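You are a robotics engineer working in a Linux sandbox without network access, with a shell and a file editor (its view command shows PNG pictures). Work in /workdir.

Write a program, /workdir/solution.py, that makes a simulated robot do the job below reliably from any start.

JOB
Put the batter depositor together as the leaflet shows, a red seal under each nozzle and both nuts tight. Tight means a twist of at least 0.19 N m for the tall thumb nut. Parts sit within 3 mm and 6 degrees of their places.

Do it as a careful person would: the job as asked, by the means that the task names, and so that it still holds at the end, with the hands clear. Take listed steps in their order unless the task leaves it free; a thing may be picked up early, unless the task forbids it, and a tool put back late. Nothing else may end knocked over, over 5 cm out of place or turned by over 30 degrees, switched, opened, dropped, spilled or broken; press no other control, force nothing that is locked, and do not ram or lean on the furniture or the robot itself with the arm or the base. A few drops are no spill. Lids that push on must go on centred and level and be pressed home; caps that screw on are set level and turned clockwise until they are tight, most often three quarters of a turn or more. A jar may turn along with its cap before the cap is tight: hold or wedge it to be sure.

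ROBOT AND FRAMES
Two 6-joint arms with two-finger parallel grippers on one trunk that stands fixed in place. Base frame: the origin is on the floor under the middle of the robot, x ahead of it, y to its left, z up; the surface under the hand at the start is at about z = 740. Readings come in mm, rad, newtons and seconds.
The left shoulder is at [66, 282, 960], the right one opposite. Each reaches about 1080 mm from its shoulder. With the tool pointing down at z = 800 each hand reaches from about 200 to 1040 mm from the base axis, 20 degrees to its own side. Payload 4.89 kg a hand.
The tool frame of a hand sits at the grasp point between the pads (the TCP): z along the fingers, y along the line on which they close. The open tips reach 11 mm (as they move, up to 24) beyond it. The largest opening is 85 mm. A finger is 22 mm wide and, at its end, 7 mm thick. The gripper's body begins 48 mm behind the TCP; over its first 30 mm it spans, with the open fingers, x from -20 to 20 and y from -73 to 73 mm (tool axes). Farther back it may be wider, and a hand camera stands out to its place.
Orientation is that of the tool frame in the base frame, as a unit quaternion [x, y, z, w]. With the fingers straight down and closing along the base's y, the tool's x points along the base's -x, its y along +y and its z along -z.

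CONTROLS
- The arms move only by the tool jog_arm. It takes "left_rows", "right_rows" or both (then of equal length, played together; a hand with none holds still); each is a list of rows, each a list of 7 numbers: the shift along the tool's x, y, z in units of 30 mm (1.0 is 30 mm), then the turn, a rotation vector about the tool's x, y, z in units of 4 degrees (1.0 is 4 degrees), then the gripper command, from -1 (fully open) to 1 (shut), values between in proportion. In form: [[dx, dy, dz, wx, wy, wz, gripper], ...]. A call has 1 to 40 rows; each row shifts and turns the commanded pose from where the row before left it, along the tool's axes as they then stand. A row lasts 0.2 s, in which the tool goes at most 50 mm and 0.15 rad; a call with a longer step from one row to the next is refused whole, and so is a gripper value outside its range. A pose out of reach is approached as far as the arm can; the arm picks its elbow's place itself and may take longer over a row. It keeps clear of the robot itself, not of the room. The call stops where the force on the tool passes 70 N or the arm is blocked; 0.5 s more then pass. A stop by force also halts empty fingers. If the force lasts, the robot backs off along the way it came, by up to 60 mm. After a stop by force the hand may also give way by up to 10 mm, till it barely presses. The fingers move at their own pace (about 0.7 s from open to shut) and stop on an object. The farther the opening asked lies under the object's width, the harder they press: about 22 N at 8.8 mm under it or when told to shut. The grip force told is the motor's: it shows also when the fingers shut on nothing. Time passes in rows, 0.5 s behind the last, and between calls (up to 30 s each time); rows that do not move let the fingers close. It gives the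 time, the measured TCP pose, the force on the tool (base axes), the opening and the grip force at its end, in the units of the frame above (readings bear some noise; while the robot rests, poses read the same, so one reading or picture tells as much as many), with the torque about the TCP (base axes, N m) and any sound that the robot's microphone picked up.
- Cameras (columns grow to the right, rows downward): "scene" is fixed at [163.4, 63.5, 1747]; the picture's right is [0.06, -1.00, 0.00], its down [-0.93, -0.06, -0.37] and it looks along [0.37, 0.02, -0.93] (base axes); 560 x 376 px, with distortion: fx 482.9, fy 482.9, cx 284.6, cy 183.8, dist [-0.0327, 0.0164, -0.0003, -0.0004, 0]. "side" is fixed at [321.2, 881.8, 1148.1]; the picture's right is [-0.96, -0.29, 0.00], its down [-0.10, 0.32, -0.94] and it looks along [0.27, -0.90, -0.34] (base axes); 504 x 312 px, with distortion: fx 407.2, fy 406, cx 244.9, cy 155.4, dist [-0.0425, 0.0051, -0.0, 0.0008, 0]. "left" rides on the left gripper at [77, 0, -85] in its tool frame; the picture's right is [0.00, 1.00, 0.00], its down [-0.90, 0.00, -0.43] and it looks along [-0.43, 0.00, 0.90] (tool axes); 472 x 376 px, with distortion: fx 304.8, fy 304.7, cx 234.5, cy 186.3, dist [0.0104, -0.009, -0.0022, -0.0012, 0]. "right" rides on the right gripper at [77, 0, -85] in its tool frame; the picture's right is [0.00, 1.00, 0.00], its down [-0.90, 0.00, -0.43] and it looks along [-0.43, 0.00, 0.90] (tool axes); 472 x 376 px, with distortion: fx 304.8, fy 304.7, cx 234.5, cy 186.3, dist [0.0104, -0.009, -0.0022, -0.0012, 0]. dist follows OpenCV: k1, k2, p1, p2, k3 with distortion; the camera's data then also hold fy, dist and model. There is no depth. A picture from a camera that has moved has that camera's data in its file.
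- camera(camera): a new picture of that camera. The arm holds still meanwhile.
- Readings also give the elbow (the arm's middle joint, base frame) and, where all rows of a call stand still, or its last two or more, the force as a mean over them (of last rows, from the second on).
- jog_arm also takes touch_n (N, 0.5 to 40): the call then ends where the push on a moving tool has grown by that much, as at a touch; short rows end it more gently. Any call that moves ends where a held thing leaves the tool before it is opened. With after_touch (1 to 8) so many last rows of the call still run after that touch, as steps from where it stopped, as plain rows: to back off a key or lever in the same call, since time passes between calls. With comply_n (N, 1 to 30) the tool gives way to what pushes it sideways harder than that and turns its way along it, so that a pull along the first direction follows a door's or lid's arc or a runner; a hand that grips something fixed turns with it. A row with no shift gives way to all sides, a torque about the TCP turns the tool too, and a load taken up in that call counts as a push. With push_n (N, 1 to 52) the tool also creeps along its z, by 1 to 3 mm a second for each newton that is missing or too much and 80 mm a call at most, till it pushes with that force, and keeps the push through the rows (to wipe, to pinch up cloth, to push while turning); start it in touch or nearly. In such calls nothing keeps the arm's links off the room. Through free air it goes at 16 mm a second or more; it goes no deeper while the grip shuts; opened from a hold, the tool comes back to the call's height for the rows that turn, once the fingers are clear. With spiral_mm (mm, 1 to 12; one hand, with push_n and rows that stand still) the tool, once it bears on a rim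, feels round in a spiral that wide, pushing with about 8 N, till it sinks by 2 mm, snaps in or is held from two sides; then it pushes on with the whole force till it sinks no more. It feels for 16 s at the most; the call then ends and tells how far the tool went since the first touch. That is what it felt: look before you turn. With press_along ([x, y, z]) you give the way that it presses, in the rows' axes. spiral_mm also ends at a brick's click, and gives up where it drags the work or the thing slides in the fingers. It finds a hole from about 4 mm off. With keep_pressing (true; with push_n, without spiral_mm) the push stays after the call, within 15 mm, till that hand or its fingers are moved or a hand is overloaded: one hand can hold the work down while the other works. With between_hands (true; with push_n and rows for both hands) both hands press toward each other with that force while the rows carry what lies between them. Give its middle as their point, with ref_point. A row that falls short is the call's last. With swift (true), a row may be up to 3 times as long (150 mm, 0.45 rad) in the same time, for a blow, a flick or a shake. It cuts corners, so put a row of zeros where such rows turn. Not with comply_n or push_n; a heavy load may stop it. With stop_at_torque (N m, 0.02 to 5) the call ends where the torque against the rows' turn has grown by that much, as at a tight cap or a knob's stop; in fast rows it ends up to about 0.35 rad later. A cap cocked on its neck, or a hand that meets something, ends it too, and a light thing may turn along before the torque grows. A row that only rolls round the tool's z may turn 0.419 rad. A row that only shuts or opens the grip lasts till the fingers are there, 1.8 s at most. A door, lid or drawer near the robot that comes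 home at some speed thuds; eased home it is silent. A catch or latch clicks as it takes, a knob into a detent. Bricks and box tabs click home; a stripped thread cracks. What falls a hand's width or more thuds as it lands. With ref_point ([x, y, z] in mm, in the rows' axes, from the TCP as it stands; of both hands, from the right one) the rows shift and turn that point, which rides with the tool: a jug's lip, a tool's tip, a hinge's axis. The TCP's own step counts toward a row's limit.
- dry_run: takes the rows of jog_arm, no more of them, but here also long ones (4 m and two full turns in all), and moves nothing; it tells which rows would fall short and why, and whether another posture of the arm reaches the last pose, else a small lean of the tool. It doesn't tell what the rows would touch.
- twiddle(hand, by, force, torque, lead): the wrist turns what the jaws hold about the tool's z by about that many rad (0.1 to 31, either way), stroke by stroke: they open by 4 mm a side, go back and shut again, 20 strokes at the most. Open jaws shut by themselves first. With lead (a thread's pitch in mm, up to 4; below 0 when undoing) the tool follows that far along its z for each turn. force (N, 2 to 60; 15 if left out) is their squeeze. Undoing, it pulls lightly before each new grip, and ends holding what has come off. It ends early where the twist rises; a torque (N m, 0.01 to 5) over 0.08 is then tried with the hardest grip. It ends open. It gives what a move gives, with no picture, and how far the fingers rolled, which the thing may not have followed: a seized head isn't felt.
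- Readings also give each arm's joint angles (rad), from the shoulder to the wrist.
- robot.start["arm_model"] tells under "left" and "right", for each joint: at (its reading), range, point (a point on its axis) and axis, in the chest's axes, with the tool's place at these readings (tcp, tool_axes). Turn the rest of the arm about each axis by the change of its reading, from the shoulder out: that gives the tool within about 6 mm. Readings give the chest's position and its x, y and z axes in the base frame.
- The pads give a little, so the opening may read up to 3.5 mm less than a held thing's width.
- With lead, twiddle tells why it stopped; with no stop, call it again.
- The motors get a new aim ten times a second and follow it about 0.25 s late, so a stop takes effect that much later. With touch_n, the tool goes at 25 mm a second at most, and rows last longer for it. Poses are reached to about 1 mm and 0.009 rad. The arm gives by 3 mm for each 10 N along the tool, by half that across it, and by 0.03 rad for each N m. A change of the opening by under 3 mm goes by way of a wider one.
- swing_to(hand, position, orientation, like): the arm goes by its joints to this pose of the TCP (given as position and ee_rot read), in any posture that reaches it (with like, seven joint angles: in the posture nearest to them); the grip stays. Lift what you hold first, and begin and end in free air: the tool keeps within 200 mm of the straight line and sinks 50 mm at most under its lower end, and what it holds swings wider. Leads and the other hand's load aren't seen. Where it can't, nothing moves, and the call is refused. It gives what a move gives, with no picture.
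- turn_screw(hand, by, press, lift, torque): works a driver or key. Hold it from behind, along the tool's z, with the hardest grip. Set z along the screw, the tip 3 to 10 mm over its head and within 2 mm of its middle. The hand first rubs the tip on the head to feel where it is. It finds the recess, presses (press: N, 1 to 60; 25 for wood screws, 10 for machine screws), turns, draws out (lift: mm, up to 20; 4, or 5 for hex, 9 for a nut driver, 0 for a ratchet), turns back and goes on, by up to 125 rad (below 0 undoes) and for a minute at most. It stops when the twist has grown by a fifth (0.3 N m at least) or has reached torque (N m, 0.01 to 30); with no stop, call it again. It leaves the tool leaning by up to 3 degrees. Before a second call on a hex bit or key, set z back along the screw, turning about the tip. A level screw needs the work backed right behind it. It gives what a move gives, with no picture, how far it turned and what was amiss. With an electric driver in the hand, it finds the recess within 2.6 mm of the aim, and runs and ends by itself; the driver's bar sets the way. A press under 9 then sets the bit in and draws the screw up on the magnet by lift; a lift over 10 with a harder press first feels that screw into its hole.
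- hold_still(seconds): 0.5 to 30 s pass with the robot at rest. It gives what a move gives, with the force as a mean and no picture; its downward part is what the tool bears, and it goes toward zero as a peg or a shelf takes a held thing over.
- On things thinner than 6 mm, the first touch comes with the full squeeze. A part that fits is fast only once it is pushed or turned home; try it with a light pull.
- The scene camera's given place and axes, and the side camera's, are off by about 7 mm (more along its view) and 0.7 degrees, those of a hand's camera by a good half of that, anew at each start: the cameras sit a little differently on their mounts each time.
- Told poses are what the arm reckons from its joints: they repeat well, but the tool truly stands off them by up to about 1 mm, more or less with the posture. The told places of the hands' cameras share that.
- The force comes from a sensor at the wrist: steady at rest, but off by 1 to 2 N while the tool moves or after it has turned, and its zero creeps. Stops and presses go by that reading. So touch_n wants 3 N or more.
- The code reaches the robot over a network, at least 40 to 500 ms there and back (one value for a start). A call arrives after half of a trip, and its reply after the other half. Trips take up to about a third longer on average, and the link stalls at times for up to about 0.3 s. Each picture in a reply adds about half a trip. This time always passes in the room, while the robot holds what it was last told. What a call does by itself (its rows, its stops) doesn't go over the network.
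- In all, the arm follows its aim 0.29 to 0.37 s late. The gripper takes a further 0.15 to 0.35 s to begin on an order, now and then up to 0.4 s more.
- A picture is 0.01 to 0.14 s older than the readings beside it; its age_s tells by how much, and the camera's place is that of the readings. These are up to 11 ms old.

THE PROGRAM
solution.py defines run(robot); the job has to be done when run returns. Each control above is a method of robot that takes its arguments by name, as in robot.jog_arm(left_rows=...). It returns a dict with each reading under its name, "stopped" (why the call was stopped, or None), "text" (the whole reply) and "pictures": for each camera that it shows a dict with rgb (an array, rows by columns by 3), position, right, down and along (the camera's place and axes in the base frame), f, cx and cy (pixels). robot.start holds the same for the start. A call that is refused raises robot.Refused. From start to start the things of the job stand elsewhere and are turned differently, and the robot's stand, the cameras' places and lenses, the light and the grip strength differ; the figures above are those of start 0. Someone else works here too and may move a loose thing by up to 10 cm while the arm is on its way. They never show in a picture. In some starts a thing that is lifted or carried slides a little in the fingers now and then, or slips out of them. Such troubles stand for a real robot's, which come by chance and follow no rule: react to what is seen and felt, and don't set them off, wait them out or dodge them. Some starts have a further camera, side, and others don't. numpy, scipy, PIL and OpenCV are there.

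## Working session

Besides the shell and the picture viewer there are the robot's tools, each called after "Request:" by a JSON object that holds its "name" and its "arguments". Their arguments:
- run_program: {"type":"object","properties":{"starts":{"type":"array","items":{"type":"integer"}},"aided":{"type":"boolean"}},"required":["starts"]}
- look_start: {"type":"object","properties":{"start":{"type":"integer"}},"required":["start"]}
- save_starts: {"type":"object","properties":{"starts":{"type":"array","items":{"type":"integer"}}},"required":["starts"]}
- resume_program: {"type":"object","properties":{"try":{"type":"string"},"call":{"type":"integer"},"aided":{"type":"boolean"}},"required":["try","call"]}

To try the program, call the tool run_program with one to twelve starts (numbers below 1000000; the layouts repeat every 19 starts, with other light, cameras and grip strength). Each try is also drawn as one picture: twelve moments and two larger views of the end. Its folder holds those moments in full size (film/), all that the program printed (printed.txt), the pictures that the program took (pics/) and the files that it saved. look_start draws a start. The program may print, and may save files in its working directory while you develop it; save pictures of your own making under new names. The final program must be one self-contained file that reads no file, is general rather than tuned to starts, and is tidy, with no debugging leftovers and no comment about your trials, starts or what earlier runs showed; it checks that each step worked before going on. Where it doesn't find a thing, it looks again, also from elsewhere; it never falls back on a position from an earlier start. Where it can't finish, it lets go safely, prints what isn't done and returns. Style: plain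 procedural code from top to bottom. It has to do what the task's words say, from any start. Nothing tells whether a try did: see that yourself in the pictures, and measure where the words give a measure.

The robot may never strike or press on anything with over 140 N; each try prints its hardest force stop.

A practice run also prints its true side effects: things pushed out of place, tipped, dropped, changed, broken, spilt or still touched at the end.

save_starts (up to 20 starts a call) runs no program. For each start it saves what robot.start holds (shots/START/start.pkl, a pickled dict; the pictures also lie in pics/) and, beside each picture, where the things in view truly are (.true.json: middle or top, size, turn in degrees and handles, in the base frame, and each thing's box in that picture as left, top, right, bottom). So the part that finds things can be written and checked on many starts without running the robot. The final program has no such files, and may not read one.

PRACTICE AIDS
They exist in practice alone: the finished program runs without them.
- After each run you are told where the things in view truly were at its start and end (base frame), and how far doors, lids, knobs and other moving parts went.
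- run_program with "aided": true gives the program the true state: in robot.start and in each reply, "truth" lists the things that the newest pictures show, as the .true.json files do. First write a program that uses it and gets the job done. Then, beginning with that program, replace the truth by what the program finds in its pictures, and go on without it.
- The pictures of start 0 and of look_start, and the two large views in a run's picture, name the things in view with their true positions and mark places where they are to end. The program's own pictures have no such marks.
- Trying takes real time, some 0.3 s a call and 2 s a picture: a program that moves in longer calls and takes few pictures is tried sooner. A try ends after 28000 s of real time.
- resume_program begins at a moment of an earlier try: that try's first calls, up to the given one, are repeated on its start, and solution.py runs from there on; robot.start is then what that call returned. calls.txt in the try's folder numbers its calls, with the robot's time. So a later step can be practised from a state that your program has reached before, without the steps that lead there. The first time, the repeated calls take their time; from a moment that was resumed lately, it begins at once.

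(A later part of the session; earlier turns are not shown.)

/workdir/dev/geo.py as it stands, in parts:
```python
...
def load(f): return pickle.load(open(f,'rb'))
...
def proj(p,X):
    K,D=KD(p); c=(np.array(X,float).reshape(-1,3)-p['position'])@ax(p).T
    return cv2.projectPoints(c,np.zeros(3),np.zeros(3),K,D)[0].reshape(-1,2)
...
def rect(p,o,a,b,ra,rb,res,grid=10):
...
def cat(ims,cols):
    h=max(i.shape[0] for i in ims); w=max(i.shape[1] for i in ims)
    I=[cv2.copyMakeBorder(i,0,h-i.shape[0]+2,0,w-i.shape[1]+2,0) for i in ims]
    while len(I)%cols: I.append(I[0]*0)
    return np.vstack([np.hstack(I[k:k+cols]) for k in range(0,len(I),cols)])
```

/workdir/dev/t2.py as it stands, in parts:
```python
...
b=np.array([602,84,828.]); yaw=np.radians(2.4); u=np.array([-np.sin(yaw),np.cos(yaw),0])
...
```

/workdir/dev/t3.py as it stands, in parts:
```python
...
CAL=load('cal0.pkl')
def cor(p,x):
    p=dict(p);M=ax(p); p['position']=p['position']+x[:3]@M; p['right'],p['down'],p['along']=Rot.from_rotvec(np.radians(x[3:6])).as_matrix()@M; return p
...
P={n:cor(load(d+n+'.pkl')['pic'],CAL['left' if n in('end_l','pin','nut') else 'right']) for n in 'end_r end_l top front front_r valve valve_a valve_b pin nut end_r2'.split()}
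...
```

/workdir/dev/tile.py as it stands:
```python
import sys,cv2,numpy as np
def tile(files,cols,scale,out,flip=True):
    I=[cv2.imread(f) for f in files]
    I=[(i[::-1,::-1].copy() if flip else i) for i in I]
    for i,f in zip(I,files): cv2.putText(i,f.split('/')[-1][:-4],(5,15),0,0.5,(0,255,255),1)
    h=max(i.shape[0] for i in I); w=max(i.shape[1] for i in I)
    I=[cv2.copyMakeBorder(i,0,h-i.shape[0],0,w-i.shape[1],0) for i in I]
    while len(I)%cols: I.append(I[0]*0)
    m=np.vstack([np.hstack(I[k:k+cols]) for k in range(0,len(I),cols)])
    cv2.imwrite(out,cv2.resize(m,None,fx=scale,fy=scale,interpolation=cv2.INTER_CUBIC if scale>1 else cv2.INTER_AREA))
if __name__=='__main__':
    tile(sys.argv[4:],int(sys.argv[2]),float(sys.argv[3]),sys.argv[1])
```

Request:
{"name": "run_program", "arguments": {"starts": [1,2,3,5,8,10,11,12,15,16,17,18], "aided": true}}

```text
start 1: the program ran to its end; ended at 70 s after 51 calls; force stops 0; side effects: none; picture: runs/007_start1/film.png
truly, at the start (base frame, mm): depositor body middle [607.0, 24.0, 793.0], turned 93.0 degrees; slide valve middle [495.0, -136.0, 754.0], turned -90.0 degrees; stop pin middle [732.0, -76.0, 757.0], turned 151.0 degrees; red seal middle [709.0, 51.0, 744.0], turned -1.0 degrees; steel nozzle middle [444.0, -121.0, 759.0], turned -145.0 degrees; red seal middle [623.0, 256.0, 744.0], turned -47.0 degrees; steel nozzle middle [404.0, -197.0, 759.0], turned 23.0 degrees; red seal middle [818.0, 299.0, 744.0], turned 155.0 degrees; steel nozzle middle [643.0, -193.0, 759.0], turned -39.0 degrees; red seal middle [496.0, 254.0, 744.0], turned 14.0 degrees; steel nozzle middle [632.0, -329.0, 759.0], turned -90.0 degrees; clamp plate middle [373.0, 99.0, 744.0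], turned -172.0 degrees; tall thumb nut middle [701.0, -14.0, 754.0], turned -9.0 degrees; tall thumb nut middle [649.0, -283.0, 754.0], turned 7.0 degrees; pin block middle [730.0, 245.0, 751.0], turned -90.0 degrees; bronze bush middle [695.0, -485.0, 760.0], turned -90.0 degrees
truly, at the end (base frame, mm): depositor body middle [607.0, 24.0, 793.0], turned 93.0 degrees; slide valve middle [495.0, -136.0, 754.0], turned -90.0 degrees; stop pin middle [732.0, -76.0, 757.0], turned 151.0 degrees; red seal middle [709.0, 51.0, 744.0], turned -1.0 degrees; steel nozzle middle [444.0, -121.0, 759.0], turned -145.0 degrees; red seal middle [623.0, 256.0, 744.0], turned -47.0 degrees; steel nozzle middle [404.0, -197.0, 759.0], turned 23.0 degrees; red seal middle [818.0, 299.0, 744.0], turned 155.0 degrees; steel nozzle middle [643.0, -193.0, 759.0], turned -39.0 degrees; red seal middle [496.0, 254.0, 744.0], turned 14.0 degrees; steel nozzle middle [632.0, -329.0, 759.0], turned -90.0 degrees; clamp plate middle [373.0, 99.0, 744.0], turned -172.0 degrees; tall thumb nut middle [701.0, -14.0, 754.0], turned -9.0 degrees; tall thumb nut middle [649.0, -283.0, 754.0], turned 7.0 degrees; grinding cone middle [525.0, -510.0, 751.0], turned -90.0 degrees; grinding ring middle [605.0, -500.0, 755.0], turned -90.0 degrees

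start 2: the program ran to its end; ended at 58 s after 51 calls; force stops 0; side effects: none; picture: runs/007_start2/film.png
truly, at the start (base frame, mm): depositor body middle [780.0, 61.0, 793.0], turned -81.0 degrees; slide valve middle [789.0, -293.0, 754.0], turned -114.0 degrees; stop pin middle [749.0, 320.0, 757.0], turned 83.0 degrees; red seal middle [878.0, 328.0, 744.0], turned 106.0 degrees; steel nozzle middle [650.0, 138.0, 759.0], turned 19.0 degrees; red seal middle [638.0, 26.0, 744.0], turned 148.0 degrees; steel nozzle middle [637.0, -325.0, 759.0], turned 130.0 degrees; red seal middle [756.0, 245.0, 744.0], turned 46.0 degrees; steel nozzle middle [524.0, -127.0, 759.0], turned 61.0 degrees; red seal middle [685.0, 254.0, 744.0], turned 70.0 degrees; steel nozzle middle [638.0, -216.0, 759.0], turned 161.0 degrees; clamp plate middle [451.0, 149.0, 744.0], turned -25.0 degrees; tall thumb nut middle [623.0, -143.0, 754.0], turned 22.0 degrees; tall thumb nut middle [543.0, -227.0, 754.0], turned 19.0 degrees; pin block middle [830.0, 245.0, 751.0], turned -90.0 degrees
truly, at the end (base frame, mm): depositor body middle [780.0, 61.0, 793.0], turned -81.0 degrees; slide valve middle [789.0, -293.0, 754.0], turned -114.0 degrees; stop pin middle [749.0, 320.0, 757.0], turned 83.0 degrees; red seal middle [878.0, 328.0, 744.0], turned 106.0 degrees; steel nozzle middle [650.0, 138.0, 759.0], turned 19.0 degrees; red seal middle [638.0, 26.0, 744.0], turned 148.0 degrees; steel nozzle middle [637.0, -325.0, 759.0], turned 130.0 degrees; red seal middle [756.0, 245.0, 744.0], turned 46.0 degrees; steel nozzle middle [524.0, -127.0, 759.0], turned 61.0 degrees; red seal middle [685.0, 254.0, 744.0], turned 70.0 degrees; steel nozzle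 middle [638.0, -216.0, 759.0], turned 161.0 degrees; clamp plate middle [451.0, 149.0, 744.0], turned -25.0 degrees; tall thumb nut middle [623.0, -143.0, 754.0], turned 22.0 degrees; tall thumb nut middle [543.0, -227.0, 754.0], turned 19.0 degrees; grinding cone middle [625.0, -510.0, 751.0], turned -90.0 degrees; grinding ring middle [705.0, -500.0, 755.0], turned -90.0 degrees

start 3: the program ran to its end; ended at 56 s after 51 calls; force stops 0; side effects: none; picture: runs/007_start3/film.png
truly, at the start (base frame, mm): depositor body middle [665.0, 0.0, 793.0], turned -90.0 degrees; slide valve middle [460.0, -284.0, 754.0], turned -39.0 degrees; stop pin middle [688.0, 208.0, 757.0], turned 161.0 degrees; red seal middle [777.0, 105.0, 744.0], turned 29.0 degrees; steel nozzle middle [486.0, -29.0, 759.0], turned -106.0 degrees; red seal middle [779.0, -1.0, 744.0], turned -160.0 degrees; steel nozzle middle [775.0, -213.0, 759.0], turned 78.0 degrees; red seal middle [833.0, 285.0, 744.0], turned 15.0 degrees; steel nozzle middle [966.0, -302.0, 759.0], turned -66.0 degrees; red seal middle [550.0, 46.0, 744.0], turned -141.0 degrees; steel nozzle middle [656.0, -222.0, 759.0], turned -120.0 degrees; clamp plate middle [469.0, 152.0, 744.0], turned -16.0 degrees; tall thumb nut middle [855.0, -275.0, 754.0], turned 34.0 degrees; tall thumb nut middle [876.0, -329.0, 754.0], turned 165.0 degrees; pin block middle [780.0, 195.0, 751.0], turned -90.0 degrees; grinding cone middle [575.0, -560.0, 751.0], turned -90.0 degrees
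truly, at the end (base frame, mm): depositor body middle [665.0, 0.0, 793.0], turned -90.0 degrees; slide valve middle [460.0, -284.0, 754.0], turned -39.0 degrees; stop pin middle [688.0, 208.0, 757.0], turned 161.0 degrees; red seal middle [777.0, 105.0, 744.0], turned 29.0 degrees; steel nozzle middle [486.0, -29.0, 759.0], turned -106.0 degrees; red seal middle [779.0, -1.0, 744.0], turned -160.0 degrees; steel nozzle middle [775.0, -213.0, 759.0], turned 78.0 degrees; red seal middle [833.0, 285.0, 744.0], turned 15.0 degrees; steel nozzle middle [966.0, -302.0, 759.0], turned -66.0 degrees; red seal middle [550.0, 46.0, 744.0], turned -141.0 degrees; steel nozzle middle [656.0, -222.0, 759.0], turned -120.0 degrees; clamp plate middle [469.0, 152.0, 744.0], turned -16.0 degrees; tall thumb nut middle [855.0, -275.0, 754.0], turned 34.0 degrees; tall thumb nut middle [876.0, -329.0, 754.0], turned 165.0 degrees; grinding cone middle [575.0, -560.0, 751.0], turned -90.0 degrees; grinding ring middle [655.0, -550.0, 755.0], turned -90.0 degrees

start 5: the program ran to its end; ended at 61 s after 51 calls; force stops 0; side effects: none; picture: runs/007_start5/film.png
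truly, at the start (base frame, mm): depositor body middle [750.0, -26.0, 793.0], turned -92.0 degrees; slide valve middle [593.0, -229.0, 754.0], turned -172.0 degrees; stop pin middle [826.0, 274.0, 757.0], turned 75.0 degrees; red seal middle [755.0, 162.0, 744.0], turned -89.0 degrees; steel nozzle middle [993.0, -307.0, 759.0], turned -31.0 degrees; red seal middle [866.0, 341.0, 744.0], turned 40.0 degrees; steel nozzle middle [937.0, -386.0, 759.0], turned -35.0 degrees; red seal middle [787.0, 231.0, 744.0], turned 179.0 degrees; steel nozzle middle [874.0, 49.0, 759.0], turned -159.0 degrees; red seal middle [709.0, 348.0, 744.0], turned -30.0 degrees; steel nozzle middle [867.0, -47.0, 759.0], turned 165.0 degrees; clamp plate middle [530.0, 71.0, 744.0], turned -130.0 degrees; tall thumb nut middle [631.0, -300.0, 754.0], turned 157.0 degrees; tall thumb nut middle [797.0, -193.0, 754.0], turned -98.0 degrees; grinding cone middle [675.0, -560.0, 751.0], turned -90.0 degrees; pin block middle [880.0, 195.0, 751.0], turned -90.0 degrees
truly, at the end (base frame, mm): depositor body middle [750.0, -26.0, 793.0], turned -92.0 degrees; slide valve middle [593.0, -229.0, 754.0], turned -172.0 degrees; stop pin middle [826.0, 274.0, 757.0], turned 75.0 degrees; red seal middle [755.0, 162.0, 744.0], turned -89.0 degrees; steel nozzle middle [993.0, -307.0, 759.0], turned -31.0 degrees; red seal middle [866.0, 341.0, 744.0], turned 40.0 degrees; steel nozzle middle [937.0, -386.0, 759.0], turned -35.0 degrees; red seal middle [787.0, 231.0, 744.0], turned 179.0 degrees; steel nozzle middle [874.0, 49.0, 759.0], turned -159.0 degrees; red seal middle [709.0, 348.0, 744.0], turned -30.0 degrees; steel nozzle middle [867.0, -47.0, 759.0], turned 165.0 degrees; clamp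 plate middle [530.0, 71.0, 744.0], turned -130.0 degrees; tall thumb nut middle [631.0, -300.0, 754.0], turned 157.0 degrees; tall thumb nut middle [797.0, -193.0, 754.0], turned -98.0 degrees; grinding cone middle [675.0, -560.0, 751.0], turned -90.0 degrees; grinding ring middle [755.0, -550.0, 755.0], turned -90.0 degrees

start 8: the program ran to its end; ended at 57 s after 51 calls; force stops 0; side effects: none; picture: runs/007_start8/film.png
truly, at the start (base frame, mm): depositor body middle [644.0, -98.0, 793.0], turned -91.0 degrees; slide valve middle [542.0, -304.0, 754.0], turned -92.0 degrees; stop pin middle [734.0, -153.0, 757.0], turned 58.0 degrees; red seal middle [654.0, 119.0, 744.0], turned 12.0 degrees; steel nozzle middle [465.0, -373.0, 759.0], turned -174.0 degrees; red seal middle [780.0, 217.0, 744.0], turned -69.0 degrees; steel nozzle middle [770.0, -234.0, 759.0], turned 19.0 degrees; red seal middle [861.0, 168.0, 744.0], turned -150.0 degrees; steel nozzle middle [778.0, -60.0, 759.0], turned -76.0 degrees; red seal middle [750.0, 14.0, 744.0], turned 28.0 degrees; steel nozzle middle [718.0, -498.0, 759.0], turned -154.0 degrees; clamp plate middle [457.0, 55.0, 744.0], turned 134.0 degrees; tall thumb nut middle [605.0, -419.0, 754.0], turned -45.0 degrees; tall thumb nut middle [615.0, -295.0, 754.0], turned -15.0 degrees; pin block middle [780.0, 95.0, 751.0], turned -90.0 degrees; grinding ring middle [655.0, -650.0, 755.0], turned -90.0 degrees
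truly, at the end (base frame, mm): depositor body middle [644.0, -98.0, 793.0], turned -91.0 degrees; slide valve middle [542.0, -304.0, 754.0], turned -92.0 degrees; stop pin middle [734.0, -153.0, 757.0], turned 58.0 degrees; red seal middle [654.0, 119.0, 744.0], turned 12.0 degrees; steel nozzle middle [465.0, -373.0, 759.0], turned -174.0 degrees; red seal middle [780.0, 217.0, 744.0], turned -69.0 degrees; steel nozzle middle [770.0, -234.0, 759.0], turned 19.0 degrees; red seal middle [861.0, 168.0, 744.0], turned -150.0 degrees; steel nozzle middle [778.0, -60.0, 759.0], turned -76.0 degrees; red seal middle [750.0, 14.0, 744.0], turned 28.0 degrees; steel nozzle middle [718.0, -498.0, 759.0], turned -154.0 degrees; clamp plate middle [457.0, 55.0, 744.0], turned 134.0 degrees; tall thumb nut middle [605.0, -419.0, 754.0], turned -45.0 degrees; tall thumb nut middle [615.0, -295.0, 754.0], turned -15.0 degrees; vanilla ganache disc middle [685.0, 492.0, 748.0], turned -90.0 degrees; grinding cone middle [575.0, -660.0, 751.0], turned -90.0 degrees

start 10: the program ran to its end; ended at 66 s after 51 calls; force stops 0; side effects: none; picture: runs/007_start10/film.png
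truly, at the start (base frame, mm): depositor body middle [661.0, -94.0, 793.0], turned -89.0 degrees; slide valve middle [397.0, -162.0, 754.0], turned 95.0 degrees; stop pin middle [800.0, -129.0, 757.0], turned 1.0 degrees; red seal middle [643.0, 115.0, 744.0], turned 14.0 degrees; steel nozzle middle [764.0, -322.0, 759.0], turned -13.0 degrees; red seal middle [690.0, 174.0, 744.0], turned 20.0 degrees; steel nozzle middle [746.0, -267.0, 759.0], turned 109.0 degrees; red seal middle [866.0, 165.0, 744.0], turned 77.0 degrees; steel nozzle middle [564.0, -264.0, 759.0], turned -39.0 degrees; red seal middle [786.0, -72.0, 744.0], turned 69.0 degrees; steel nozzle middle [660.0, -451.0, 759.0], turned 169.0 degrees; clamp plate middle [546.0, 213.0, 744.0], turned 96.0 degrees; tall thumb nut middle [736.0, -496.0, 754.0], turned 169.0 degrees; tall thumb nut middle [789.0, -420.0, 754.0], turned -41.0 degrees; grinding cone middle [575.0, -660.0, 751.0], turned -90.0 degrees; grinding ring middle [655.0, -650.0, 755.0], turned -90.0 degrees
truly, at the end (base frame, mm): depositor body middle [661.0, -94.0, 793.0], turned -89.0 degrees; slide valve middle [397.0, -162.0, 754.0], turned 95.0 degrees; stop pin middle [800.0, -129.0, 757.0], turned 1.0 degrees; red seal middle [643.0, 115.0, 744.0], turned 14.0 degrees; steel nozzle middle [764.0, -322.0, 759.0], turned -13.0 degrees; red seal middle [690.0, 174.0, 744.0], turned 20.0 degrees; steel nozzle middle [746.0, -267.0, 759.0], turned 109.0 degrees; red seal middle [866.0, 165.0, 744.0], turned 77.0 degrees; steel nozzle middle [564.0, -264.0, 759.0], turned -39.0 degrees; red seal middle [786.0, -72.0, 744.0], turned 69.0 degrees; steel nozzle middle [660.0, -451.0, 759.0], turned 169.0 degrees; clamp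 plate middle [546.0, 213.0, 744.0], turned 96.0 degrees; tall thumb nut middle [736.0, -496.0, 754.0], turned 169.0 degrees; tall thumb nut middle [789.0, -420.0, 754.0], turned -41.0 degrees; vanilla ganache disc middle [685.0, 492.0, 748.0], turned -90.0 degrees; grinding cone middle [575.0, -660.0, 751.0], turned -90.0 degrees

start 11: the program ran to its end; ended at 69 s after 51 calls; force stops 0; side effects: none; picture: runs/007_start11/film.png
truly, at the start (base frame, mm): depositor body middle [812.0, -54.0, 793.0], turned 105.0 degrees; slide valve middle [630.0, -329.0, 754.0], turned 92.0 degrees; stop pin middle [948.0, 180.0, 757.0], turned 41.0 degrees; red seal middle [630.0, 42.0, 744.0], turned 138.0 degrees; steel nozzle middle [819.0, -306.0, 759.0], turned 38.0 degrees; red seal middle [757.0, 245.0, 744.0], turned -155.0 degrees; steel nozzle middle [735.0, -352.0, 759.0], turned 1.0 degrees; red seal middle [713.0, 165.0, 744.0], turned 134.0 degrees; steel nozzle middle [964.0, -374.0, 759.0], turned -115.0 degrees; red seal middle [946.0, 245.0, 744.0], turned -37.0 degrees; steel nozzle middle [747.0, -261.0, 759.0], turned 162.0 degrees; clamp plate middle [552.0, 204.0, 744.0], turned -62.0 degrees; tall thumb nut middle [689.0, -238.0, 754.0], turned 45.0 degrees; tall thumb nut middle [825.0, -391.0, 754.0], turned -166.0 degrees; pin block middle [880.0, 145.0, 751.0], turned -90.0 degrees; grinding cone middle [675.0, -610.0, 751.0], turned -90.0 degrees
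truly, at the end (base frame, mm): depositor body middle [812.0, -54.0, 793.0], turned 105.0 degrees; slide valve middle [630.0, -329.0, 754.0], turned 92.0 degrees; stop pin middle [948.0, 180.0, 757.0], turned 41.0 degrees; red seal middle [630.0, 42.0, 744.0], turned 138.0 degrees; steel nozzle middle [819.0, -306.0, 759.0], turned 38.0 degrees; red seal middle [757.0, 245.0, 744.0], turned -155.0 degrees; steel nozzle middle [735.0, -352.0, 759.0], turned 1.0 degrees; red seal middle [713.0, 165.0, 744.0], turned 134.0 degrees; steel nozzle middle [964.0, -374.0, 759.0], turned -115.0 degrees; red seal middle [946.0, 245.0, 744.0], turned -37.0 degrees; steel nozzle middle [747.0, -261.0, 759.0], turned 162.0 degrees; clamp plate middle [552.0, 204.0, 744.0], turned -62.0 degrees; tall thumb nut middle [689.0, -238.0, 754.0], turned 45.0 degrees; tall thumb nut middle [825.0, -391.0, 754.0], turned -166.0 degrees; grinding cone middle [675.0, -610.0, 751.0], turned -90.0 degrees; grinding ring middle [755.0, -600.0, 755.0], turned -90.0 degrees

start 12: the program ran to its end; ended at 67 s after 51 calls; force stops 0; side effects: none; picture: runs/007_start12/film.png
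truly, at the start (base frame, mm): depositor body middle [782.0, -43.0, 793.0], turned -90.0 degrees; slide valve middle [664.0, -258.0, 754.0], turned -86.0 degrees; stop pin middle [890.0, 48.0, 757.0], turned -167.0 degrees; red seal middle [996.0, 167.0, 744.0], turned -6.0 degrees; steel nozzle middle [884.0, -424.0, 759.0], turned 87.0 degrees; red seal middle [766.0, 228.0, 744.0], turned -26.0 degrees; steel nozzle middle [459.0, -139.0, 759.0], turned -32.0 degrees; red seal middle [895.0, 210.0, 744.0], turned -77.0 degrees; steel nozzle middle [867.0, -349.0, 759.0], turned -87.0 degrees; red seal middle [545.0, 232.0, 744.0], turned -119.0 degrees; steel nozzle middle [730.0, -220.0, 759.0], turned 109.0 degrees; clamp plate middle [623.0, 56.0, 744.0], turned 68.0 degrees; tall thumb nut middle [877.0, -129.0, 754.0], turned -136.0 degrees; tall thumb nut middle [808.0, -248.0, 754.0], turned 56.0 degrees; vanilla ganache disc middle [785.0, 542.0, 748.0], turned -90.0 degrees; pin block middle [880.0, 145.0, 751.0], turned -90.0 degrees
truly, at the end (base frame, mm): depositor body middle [782.0, -43.0, 793.0], turned -90.0 degrees; slide valve middle [664.0, -258.0, 754.0], turned -86.0 degrees; stop pin middle [890.0, 48.0, 757.0], turned -167.0 degrees; red seal middle [996.0, 167.0, 744.0], turned -6.0 degrees; steel nozzle middle [884.0, -424.0, 759.0], turned 87.0 degrees; red seal middle [766.0, 228.0, 744.0], turned -26.0 degrees; steel nozzle middle [459.0, -139.0, 759.0], turned -32.0 degrees; red seal middle [895.0, 210.0, 744.0], turned -77.0 degrees; steel nozzle middle [867.0, -349.0, 759.0], turned -87.0 degrees; red seal middle [545.0, 232.0, 744.0], turned -119.0 degrees; steel nozzle middle [730.0, -220.0, 759.0], turned 109.0 degrees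; clamp plate middle [623.0, 56.0, 744.0], turned 68.0 degrees; tall thumb nut middle [877.0, -129.0, 754.0], turned -136.0 degrees; tall thumb nut middle [808.0, -248.0, 754.0], turned 56.0 degrees; grinding cone middle [675.0, -610.0, 751.0], turned -90.0 degrees; grinding ring middle [755.0, -600.0, 755.0], turned -90.0 degrees

start 15: the program ran to its end; ended at 71 s after 51 calls; force stops 0; side effects: none; picture: runs/007_start15/film.png
truly, at the start (base frame, mm): depositor body middle [615.0, -150.0, 793.0], turned -90.0 degrees; slide valve middle [544.0, -383.0, 754.0], turned 173.0 degrees; stop pin middle [563.0, 152.0, 757.0], turned 75.0 degrees; red seal middle [506.0, -197.0, 744.0], turned -133.0 degrees; steel nozzle middle [416.0, -263.0, 759.0], turned 115.0 degrees; red seal middle [690.0, 160.0, 744.0], turned 169.0 degrees; steel nozzle middle [717.0, -179.0, 759.0], turned -34.0 degrees; red seal middle [874.0, 72.0, 744.0], turned 73.0 degrees; steel nozzle middle [768.0, -498.0, 759.0], turned -154.0 degrees; red seal middle [424.0, 164.0, 744.0], turned -65.0 degrees; steel nozzle middle [630.0, -513.0, 759.0], turned -159.0 degrees; clamp plate middle [434.0, 21.0, 744.0], turned 135.0 degrees; tall thumb nut middle [476.0, -252.0, 754.0], turned 159.0 degrees; tall thumb nut middle [704.0, -461.0, 754.0], turned 119.0 degrees; pin block middle [730.0, 45.0, 751.0], turned -90.0 degrees; vanilla ganache disc middle [635.0, 442.0, 748.0], turned -90.0 degrees
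truly, at the end (base frame, mm): depositor body middle [615.0, -150.0, 793.0], turned -90.0 degrees; slide valve middle [544.0, -383.0, 754.0], turned 173.0 degrees; stop pin middle [563.0, 152.0, 757.0], turned 75.0 degrees; red seal middle [506.0, -197.0, 744.0], turned -133.0 degrees; steel nozzle middle [416.0, -263.0, 759.0], turned 115.0 degrees; red seal middle [690.0, 160.0, 744.0], turned 169.0 degrees; steel nozzle middle [717.0, -179.0, 759.0], turned -34.0 degrees; red seal middle [874.0, 72.0, 744.0], turned 73.0 degrees; steel nozzle middle [768.0, -498.0, 759.0], turned -154.0 degrees; red seal middle [424.0, 164.0, 744.0], turned -65.0 degrees; steel nozzle middle [630.0, -513.0, 759.0], turned -159.0 degrees; clamp plate middle [434.0, 21.0, 744.0], turned 135.0 degrees; tall thumb nut middle [476.0, -252.0, 754.0], turned 159.0 degrees; tall thumb nut middle [704.0, -461.0, 754.0], turned 119.0 degrees; vanilla ganache disc middle [635.0, 442.0, 748.0], turned -90.0 degrees; chocolate ganache disc middle [702.0, 442.0, 748.0], turned -90.0 degrees

start 16: the program ran to its end; ended at 74 s after 51 calls; force stops 0; side effects: none; picture: runs/007_start16/film.png
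truly, at the start (base frame, mm): depositor body middle [665.0, -150.0, 793.0], turned -90.0 degrees; slide valve middle [532.0, -351.0, 754.0], turned 92.0 degrees; stop pin middle [825.0, 69.0, 757.0], turned -45.0 degrees; red seal middle [776.0, -85.0, 744.0], turned -76.0 degrees; steel nozzle middle [550.0, -103.0, 759.0], turned -152.0 degrees; red seal middle [639.0, 144.0, 744.0], turned 145.0 degrees; steel nozzle middle [655.0, -419.0, 759.0], turned -29.0 degrees; red seal middle [467.0, -53.0, 744.0], turned -12.0 degrees; steel nozzle middle [773.0, -446.0, 759.0], turned -54.0 degrees; red seal middle [553.0, -49.0, 744.0], turned 87.0 degrees; steel nozzle middle [915.0, -494.0, 759.0], turned 33.0 degrees; clamp plate middle [443.0, 80.0, 744.0], turned 144.0 degrees; tall thumb nut middle [749.0, -340.0, 754.0], turned -108.0 degrees; tall thumb nut middle [682.0, -329.0, 754.0], turned 111.0 degrees; pin block middle [780.0, 45.0, 751.0], turned -90.0 degrees
truly, at the end (base frame, mm): depositor body middle [665.0, -150.0, 793.0], turned -90.0 degrees; slide valve middle [532.0, -351.0, 754.0], turned 92.0 degrees; stop pin middle [825.0, 69.0, 757.0], turned -45.0 degrees; red seal middle [776.0, -85.0, 744.0], turned -76.0 degrees; steel nozzle middle [550.0, -103.0, 759.0], turned -152.0 degrees; red seal middle [639.0, 144.0, 744.0], turned 145.0 degrees; steel nozzle middle [655.0, -419.0, 759.0], turned -29.0 degrees; red seal middle [467.0, -53.0, 744.0], turned -12.0 degrees; steel nozzle middle [773.0, -446.0, 759.0], turned -54.0 degrees; red seal middle [553.0, -49.0, 744.0], turned 87.0 degrees; steel nozzle middle [915.0, -494.0, 759.0], turned 33.0 degrees; clamp plate middle [443.0, 80.0, 744.0], turned 144.0 degrees; tall thumb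 nut middle [749.0, -340.0, 754.0], turned -108.0 degrees; tall thumb nut middle [682.0, -329.0, 754.0], turned 111.0 degrees; vanilla ganache disc middle [685.0, 442.0, 748.0], turned -90.0 degrees; chocolate ganache disc middle [752.0, 442.0, 748.0], turned -90.0 degrees

start 17: the program ran to its end; ended at 76 s after 51 calls; force stops 0; side effects: none; picture: runs/007_start17/film.png
truly, at the start (base frame, mm): depositor body middle [657.0, 104.0, 793.0], turned -90.0 degrees; slide valve middle [479.0, -179.0, 754.0], turned -153.0 degrees; stop pin middle [630.0, 393.0, 757.0], turned 45.0 degrees; red seal middle [780.0, 216.0, 744.0], turned -36.0 degrees; steel nozzle middle [761.0, -13.0, 759.0], turned 97.0 degrees; red seal middle [689.0, 282.0, 744.0], turned -97.0 degrees; steel nozzle middle [501.0, 52.0, 759.0], turned 55.0 degrees; red seal middle [718.0, 430.0, 744.0], turned 93.0 degrees; steel nozzle middle [891.0, -232.0, 759.0], turned -14.0 degrees; red seal middle [454.0, 282.0, 744.0], turned -169.0 degrees; steel nozzle middle [786.0, 138.0, 759.0], turned 121.0 degrees; clamp plate middle [431.0, 153.0, 744.0], turned -174.0 degrees; tall thumb nut middle [732.0, -187.0, 754.0], turned 148.0 degrees; tall thumb nut middle [743.0, -126.0, 754.0], turned -3.0 degrees; pin block middle [780.0, 295.0, 751.0], turned -90.0 degrees; bronze bush middle [745.0, -435.0, 760.0], turned -90.0 degrees
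truly, at the end (base frame, mm): depositor body middle [657.0, 104.0, 793.0], turned -90.0 degrees; slide valve middle [479.0, -179.0, 754.0], turned -153.0 degrees; stop pin middle [630.0, 393.0, 757.0], turned 45.0 degrees; red seal middle [780.0, 216.0, 744.0], turned -36.0 degrees; steel nozzle middle [761.0, -13.0, 759.0], turned 97.0 degrees; red seal middle [689.0, 282.0, 744.0], turned -97.0 degrees; steel nozzle middle [501.0, 52.0, 759.0], turned 55.0 degrees; red seal middle [718.0, 430.0, 744.0], turned 93.0 degrees; steel nozzle middle [891.0, -232.0, 759.0], turned -14.0 degrees; red seal middle [454.0, 282.0, 744.0], turned -169.0 degrees; steel nozzle middle [786.0, 138.0, 759.0], turned 121.0 degrees; clamp plate middle [431.0, 153.0, 744.0], turned -174.0 degrees; tall thumb nut middle [732.0, -187.0, 754.0], turned 148.0 degrees; tall thumb nut middle [743.0, -126.0, 754.0], turned -3.0 degrees; grinding cone middle [575.0, -460.0, 751.0], turned -90.0 degrees; flour drawer middle [592.0, -556.0, 760.0], turned -84.0 degrees

start 18: the program ran to its end; ended at 57 s after 51 calls; force stops 0; side effects: none; picture: runs/007_start18/film.png
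truly, at the start (base frame, mm): depositor body middle [607.0, -64.0, 793.0], turned -93.0 degrees; slide valve middle [428.0, -422.0, 754.0], turned 37.0 degrees; stop pin middle [728.0, -128.0, 757.0], turned 141.0 degrees; red seal middle [652.0, 150.0, 744.0], turned -117.0 degrees; steel nozzle middle [722.0, 8.0, 759.0], turned 147.0 degrees; red seal middle [377.0, -16.0, 744.0], turned 106.0 degrees; steel nozzle middle [588.0, -234.0, 759.0], turned 18.0 degrees; red seal middle [410.0, 52.0, 744.0], turned -57.0 degrees; steel nozzle middle [431.0, -134.0, 759.0], turned -108.0 degrees; red seal middle [408.0, 180.0, 744.0], turned -34.0 degrees; steel nozzle middle [500.0, -183.0, 759.0], turned 98.0 degrees; clamp plate middle [495.0, 30.0, 744.0], turned -90.0 degrees; tall thumb nut middle [693.0, -351.0, 754.0], turned -105.0 degrees; tall thumb nut middle [559.0, -290.0, 754.0], turned -83.0 degrees; pin block middle [730.0, 95.0, 751.0], turned -90.0 degrees; vanilla ganache disc middle [635.0, 492.0, 748.0], turned -90.0 degrees
truly, at the end (base frame, mm): depositor body middle [607.0, -64.0, 793.0], turned -93.0 degrees; slide valve middle [428.0, -422.0, 754.0], turned 37.0 degrees; stop pin middle [728.0, -128.0, 757.0], turned 141.0 degrees; red seal middle [652.0, 150.0, 744.0], turned -117.0 degrees; steel nozzle middle [722.0, 8.0, 759.0], turned 147.0 degrees; red seal middle [377.0, -16.0, 744.0], turned 106.0 degrees; steel nozzle middle [588.0, -234.0, 759.0], turned 18.0 degrees; red seal middle [410.0, 52.0, 744.0], turned -57.0 degrees; steel nozzle middle [431.0, -134.0, 759.0], turned -108.0 degrees; red seal middle [408.0, 180.0, 744.0], turned -34.0 degrees; steel nozzle middle [500.0, -183.0, 759.0], turned 98.0 degrees;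 clamp plate middle [495.0, 30.0, 744.0], turned -90.0 degrees; tall thumb nut middle [693.0, -351.0, 754.0], turned -105.0 degrees; tall thumb nut middle [559.0, -290.0, 754.0], turned -83.0 degrees; vanilla ganache disc middle [635.0, 492.0, 748.0], turned -90.0 degrees; chocolate ganache disc middle [702.0, 492.0, 748.0], turned -90.0 degrees
```

```bash
cd /workdir; ls runs
```

```text
002_start1
003_start0
004_start0
005_start0
006_start0
007_start1
007_start10
007_start11
007_start12
007_start15
007_start16
007_start17
007_start18
007_start2
007_start3
007_start5
007_start8
```

```bash
cd /workdir
d=runs/007_start12; python3 dev/tile.py dev/a.png 4 1 $d/sv_left_{2,3}.png $d/sv_right_{2,3}.png $d/sv_left_{1,4}.png $d/sv_right_{1,4}.png $d/sv_left_{0,5}.png $d/sv_right_{0,5}.png
python3 - <<'E'
import cv2,numpy as np,glob
I=[]
for s in (1,2,3,5,8,10,11,12,15,16,17,18):
    for h in ('left','right'):
        I.append(cv2.resize(cv2.imread(f'runs/007_start{s}/cal_{h}_04.png')[::-1,::-1],None,fx=.65,fy=.65,interpolation=cv2.INTER_AREA))
cv2.imwrite('dev/b.png',np.vstack([np.hstack(I[k:k+6]) for k in range(0,24,6)]))
E
```

```text
(no output)
```

View /workdir/dev/a.png

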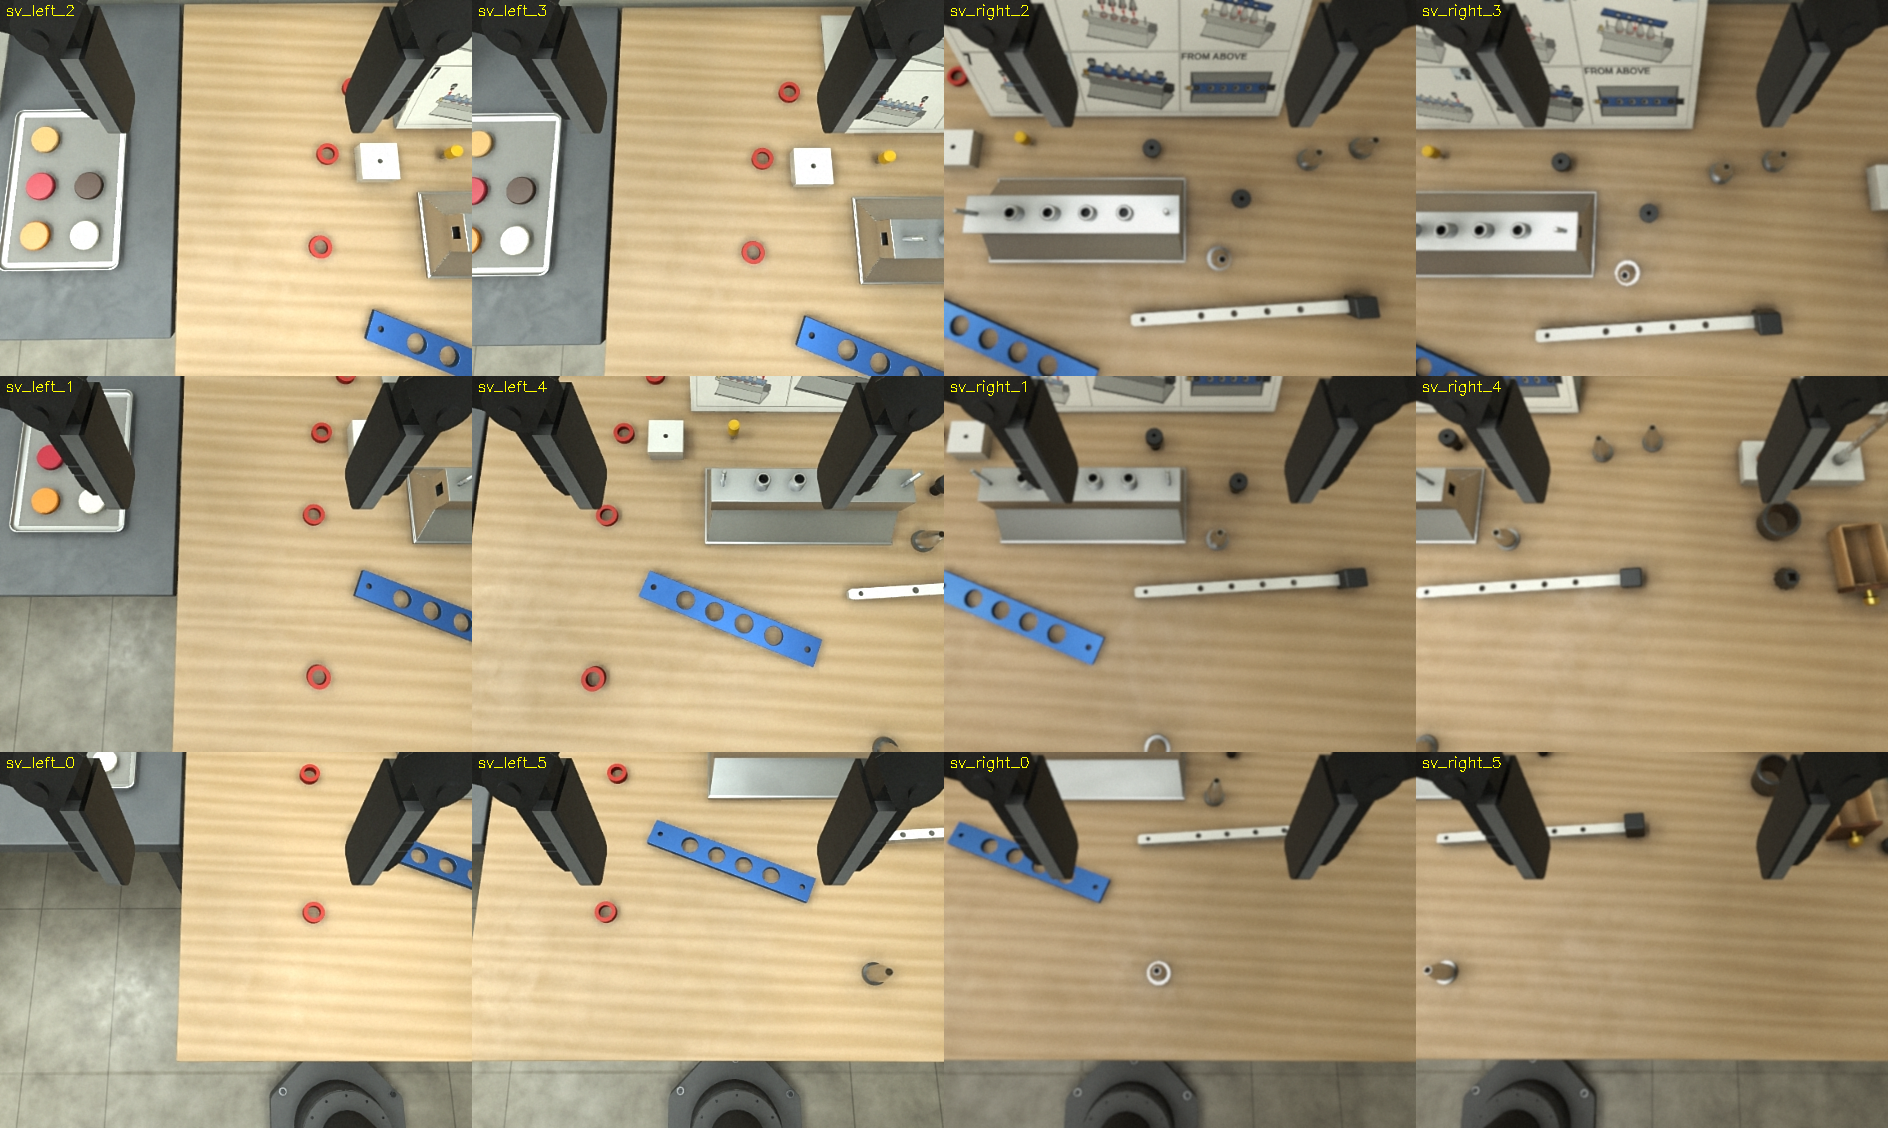

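View /workdir/dev/b.png

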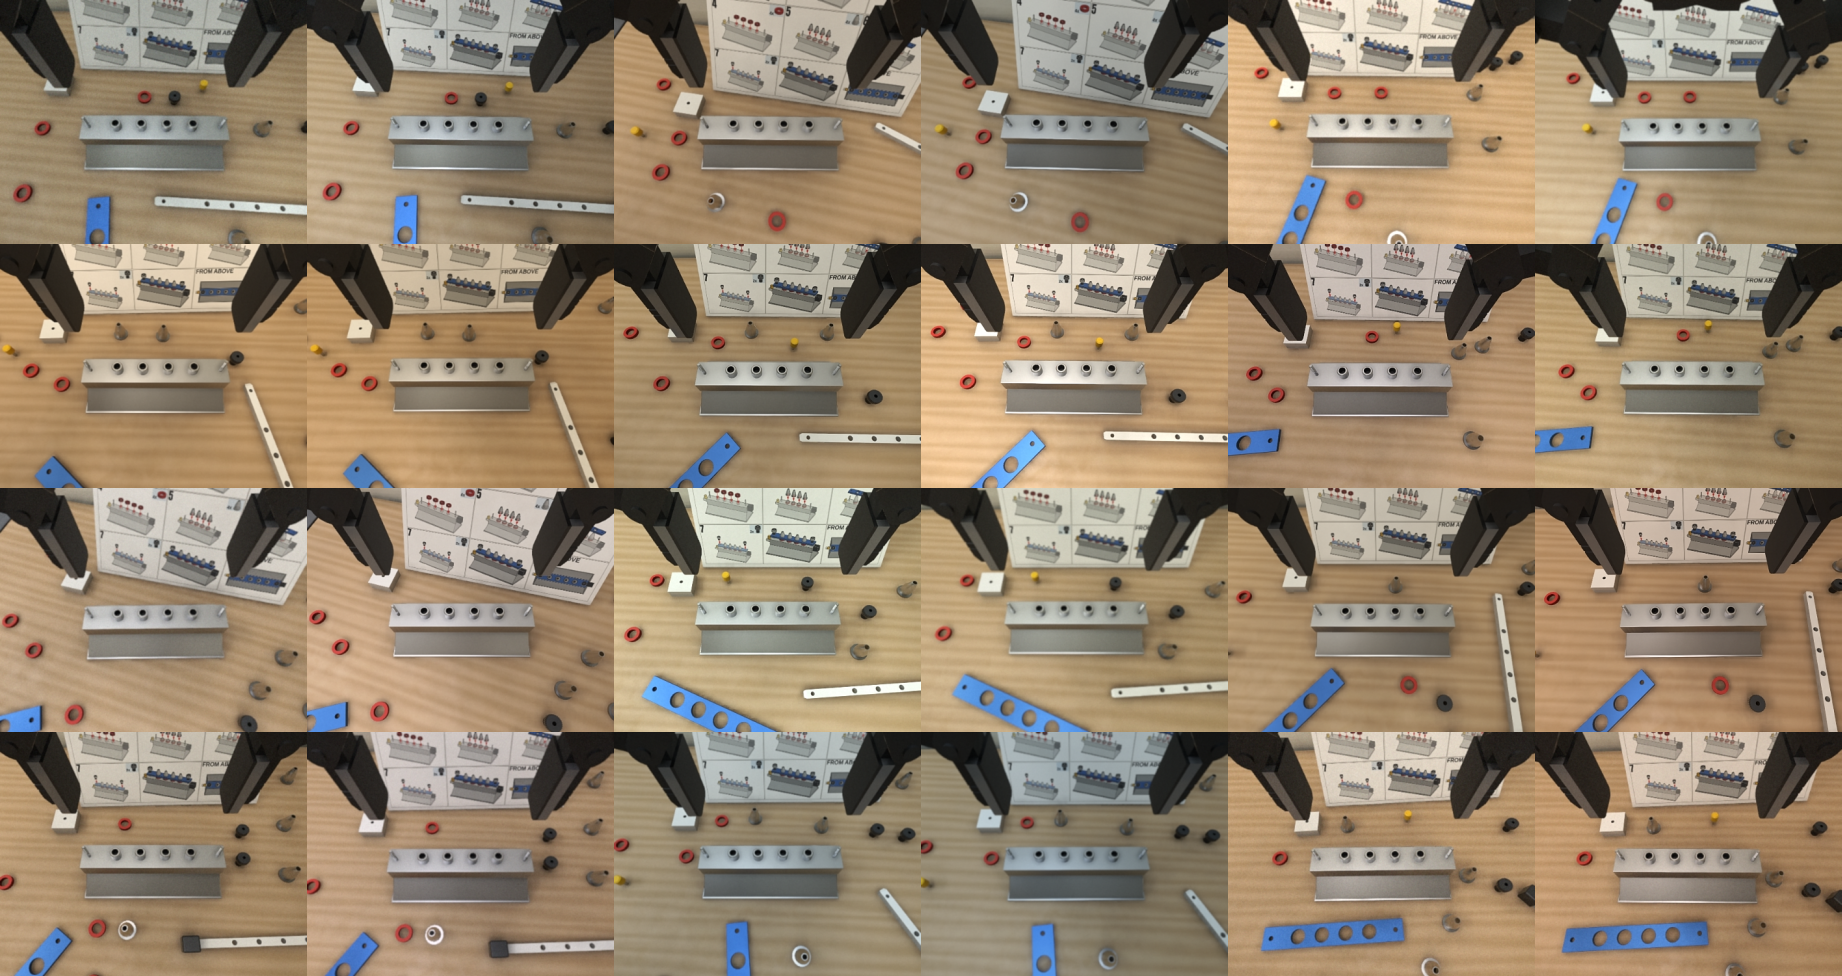

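```bash
cd /workdir; cat > dev/t4.py <<'E'
from geo import *
import glob,json
from t3 import P,cor,CAL
Z=np.array([0,0,1.])
def side(p,o,r=(-20,20),h=(-18,48)):
    d=np.array(o)+[0,0,15]-p['position']; d/=np.linalg.norm(d); a=np.cross(d,Z); a/=np.linalg.norm(a)
    print(np.degrees(np.arcsin(-d[2])))
    return rect(p,o,a,Z,r,h,0.125,5)
d='../runs/005_start0/'
L=lambda n,h: cor(load(d+n+'.pkl')['pic'],CAL[h])
ims=[side(P['pin'],[718,134,740]),side(P['end_l'],[718,134,740]),side(P['pin'],[729,80,740]),side(P['valve_b'],[632,-159,740]),side(P['end_r'],[734,-40,740]),side(P['end_l'],[712,20,740])]
ims+=[rect(L('cal_left_07','left'),[527,345,748],[1,0,0],[0,1,0],(-20,20),(-20,20),.125,5),rect(L('cal_right_10','right'),[396,181,748],[1,0,0],[0,1,0],(-20,20),(-20,20),.125,5)]
a=cv2.imread('../runs/003_start0/leaf_3.png')[::-1,::-1];b=cv2.imread('../runs/003_start0/leaf_4.png')[::-1,::-1];c=cv2.imread('../runs/003_start0/leaf_2.png')[::-1,::-1]
for im,x,y in ((a,326,163),(a,326,323),(b,334,162),(c,342,161)):
    ims.append(cv2.resize(im[y-20:y+20,x-20:x+20],None,fx=8,fy=8,interpolation=cv2.INTER_CUBIC))
cv2.imwrite('a.png',cat(ims,6)[:860])
C={}
for s in (1,2,3,5,8,10,11,12,15,16,17,18):
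    T=load(f'../runs/007_start{s}/sv_left_0.pkl')['S']['truth']
    T={}
    for f in glob.glob(f'../shots/{s}/pics/*.true.json'):
        for t in json.load(open(f))['things']: T[(t['name'],tuple(t['centre']))]=t
    for h in ('left','right'):
        ps=[load(f'../runs/007_start{s}/sv_{h}_{k}.pkl')['pic'] for k in range(6)]
        lin=[cv2.GaussianBlur((p['rgb']/255.)**2.2,(0,0),.7) for p in ps]
        g=np.mgrid[480:720:10,-300:200:10].reshape(2,-1).T; g=np.c_[g,g[:,0]*0+740]
        W=[]
        for p,l in zip(ps,lin):
            q=proj(p,g).round().astype(int); q=q[(q[:,0]>0)&(q[:,0]<472)&(q[:,1]>0)&(q[:,1]<230)]
            if len(q)>100: W.append(np.median(l[q[:,1],q[:,0]],0))
        w=np.median(W,0)
        if s in(1,12):print(s,h,np.array(W).ravel())
        for p,l in zip(ps,lin):
            for (n,c),t in T.items():
                a=np.radians(t['yaw']); u=np.array([np.cos(a),np.sin(a),0])
                o={'red seal':[12,0,4],'stop pin':[0,0,17],'tall thumb nut':[8,0,14],'clamp plate':u*92+[0,0,4],'slide valve':u*90,'pin block':[12,12,11],'grinding cone':[0,0,0]}.get(n)
                if o is None: continue
                q=proj(p,np.array(c)+o)[0].round().astype(int)
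                if 8<q[0]<464 and 8<q[1]<225:
                    pt=np.log(l[q[1]-4:q[1]+5,q[0]-4:q[0]+5].reshape(-1,3)/w+.03)
                    k={'red seal':[1,-1,0],'stop pin':[0,1,-1],'clamp plate':[-1,0,1],'slide valve':[0,0,1],'pin block':[0,0,1]}.get(n,[-1,0,0])
                    v=pt[np.argsort(pt@k)[-10 if k!=[-1,0,0] else 40]]
                    C.setdefault(n,[]).append([*v,v[0]-v[1],v[1]-v[2],v[2]-v[0]])
for n,v in C.items(): print(n,len(v),np.percentile(v,3,0),np.median(v,0),np.percentile(v,97,0))
E
cd dev; python3 t4.py
```

```text
40.312608292991186
27.901187303844914
30.957177818128066
31.887232066265092
34.36645596853026
21.015847806415177
1 left [0.36 0.27 0.16 0.3  0.23 0.15 0.32 0.23 0.15 0.37 0.27 0.18 0.29 0.23 0.13 0.32 0.24 0.14]
1 right [0.31 0.24 0.17 0.28 0.21 0.13 0.27 0.21 0.14 0.33 0.25 0.17 0.44 0.33 0.21 0.48 0.36 0.22]
12 left [0.92 0.71 0.4  0.7  0.53 0.31 0.74 0.56 0.36 0.61 0.47 0.3  0.67 0.51 0.29 0.8  0.61 0.35]
12 right [0.46 0.34 0.19 0.43 0.32 0.18 0.43 0.32 0.19 0.44 0.32 0.18 0.57 0.43 0.25 0.53 0.39 0.22]
red seal 144 [-0.52 -2.21 -2.03  0.66 -0.33 -1.65] [-0.01 -1.55 -1.32  1.58 -0.2  -1.36] [ 0.37 -0.89 -0.78  1.8  -0.04 -0.56]
pin block 34 [ 0.34  0.62  1.12 -0.38 -0.52  0.56] [ 0.56  0.9   1.34 -0.34 -0.44  0.78] [ 0.89  1.22  1.63 -0.25 -0.32  0.89]
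stop pin 32 [ 0.12 -0.13 -2.36 -0.02  1.17 -2.75] [ 0.46  0.33 -1.38  0.13  1.75 -1.88] [ 0.73  0.56 -0.77  0.25  2.55 -1.21]
tall thumb nut 70 [-2.61 -2.39 -2.28 -0.35 -0.52 -0.05] [-1.79 -1.47 -1.1  -0.26 -0.39  0.64] [-0.87 -0.78 -0.38 -0.01  0.06  0.85]
clamp plate 40 [-2.4  -1.09  0.51 -1.51 -1.64  2.62] [-1.83 -0.41  1.16 -1.41 -1.54  2.97] [-1.13  0.27  1.78 -1.3  -1.3   3.12]
slide valve 39 [ 0.29  0.59  1.   -0.4  -0.5   0.68] [ 0.54  0.86  1.28 -0.32 -0.42  0.75] [ 0.98  1.3   1.69 -0.29 -0.36  0.92]
grinding cone 4 [-2.48 -2.49 -2.45 -0.22 -0.32  0.03] [-2.46 -2.3  -2.09 -0.16 -0.21  0.37] [-2.31 -2.1  -1.77  0.01 -0.04  0.54]
```

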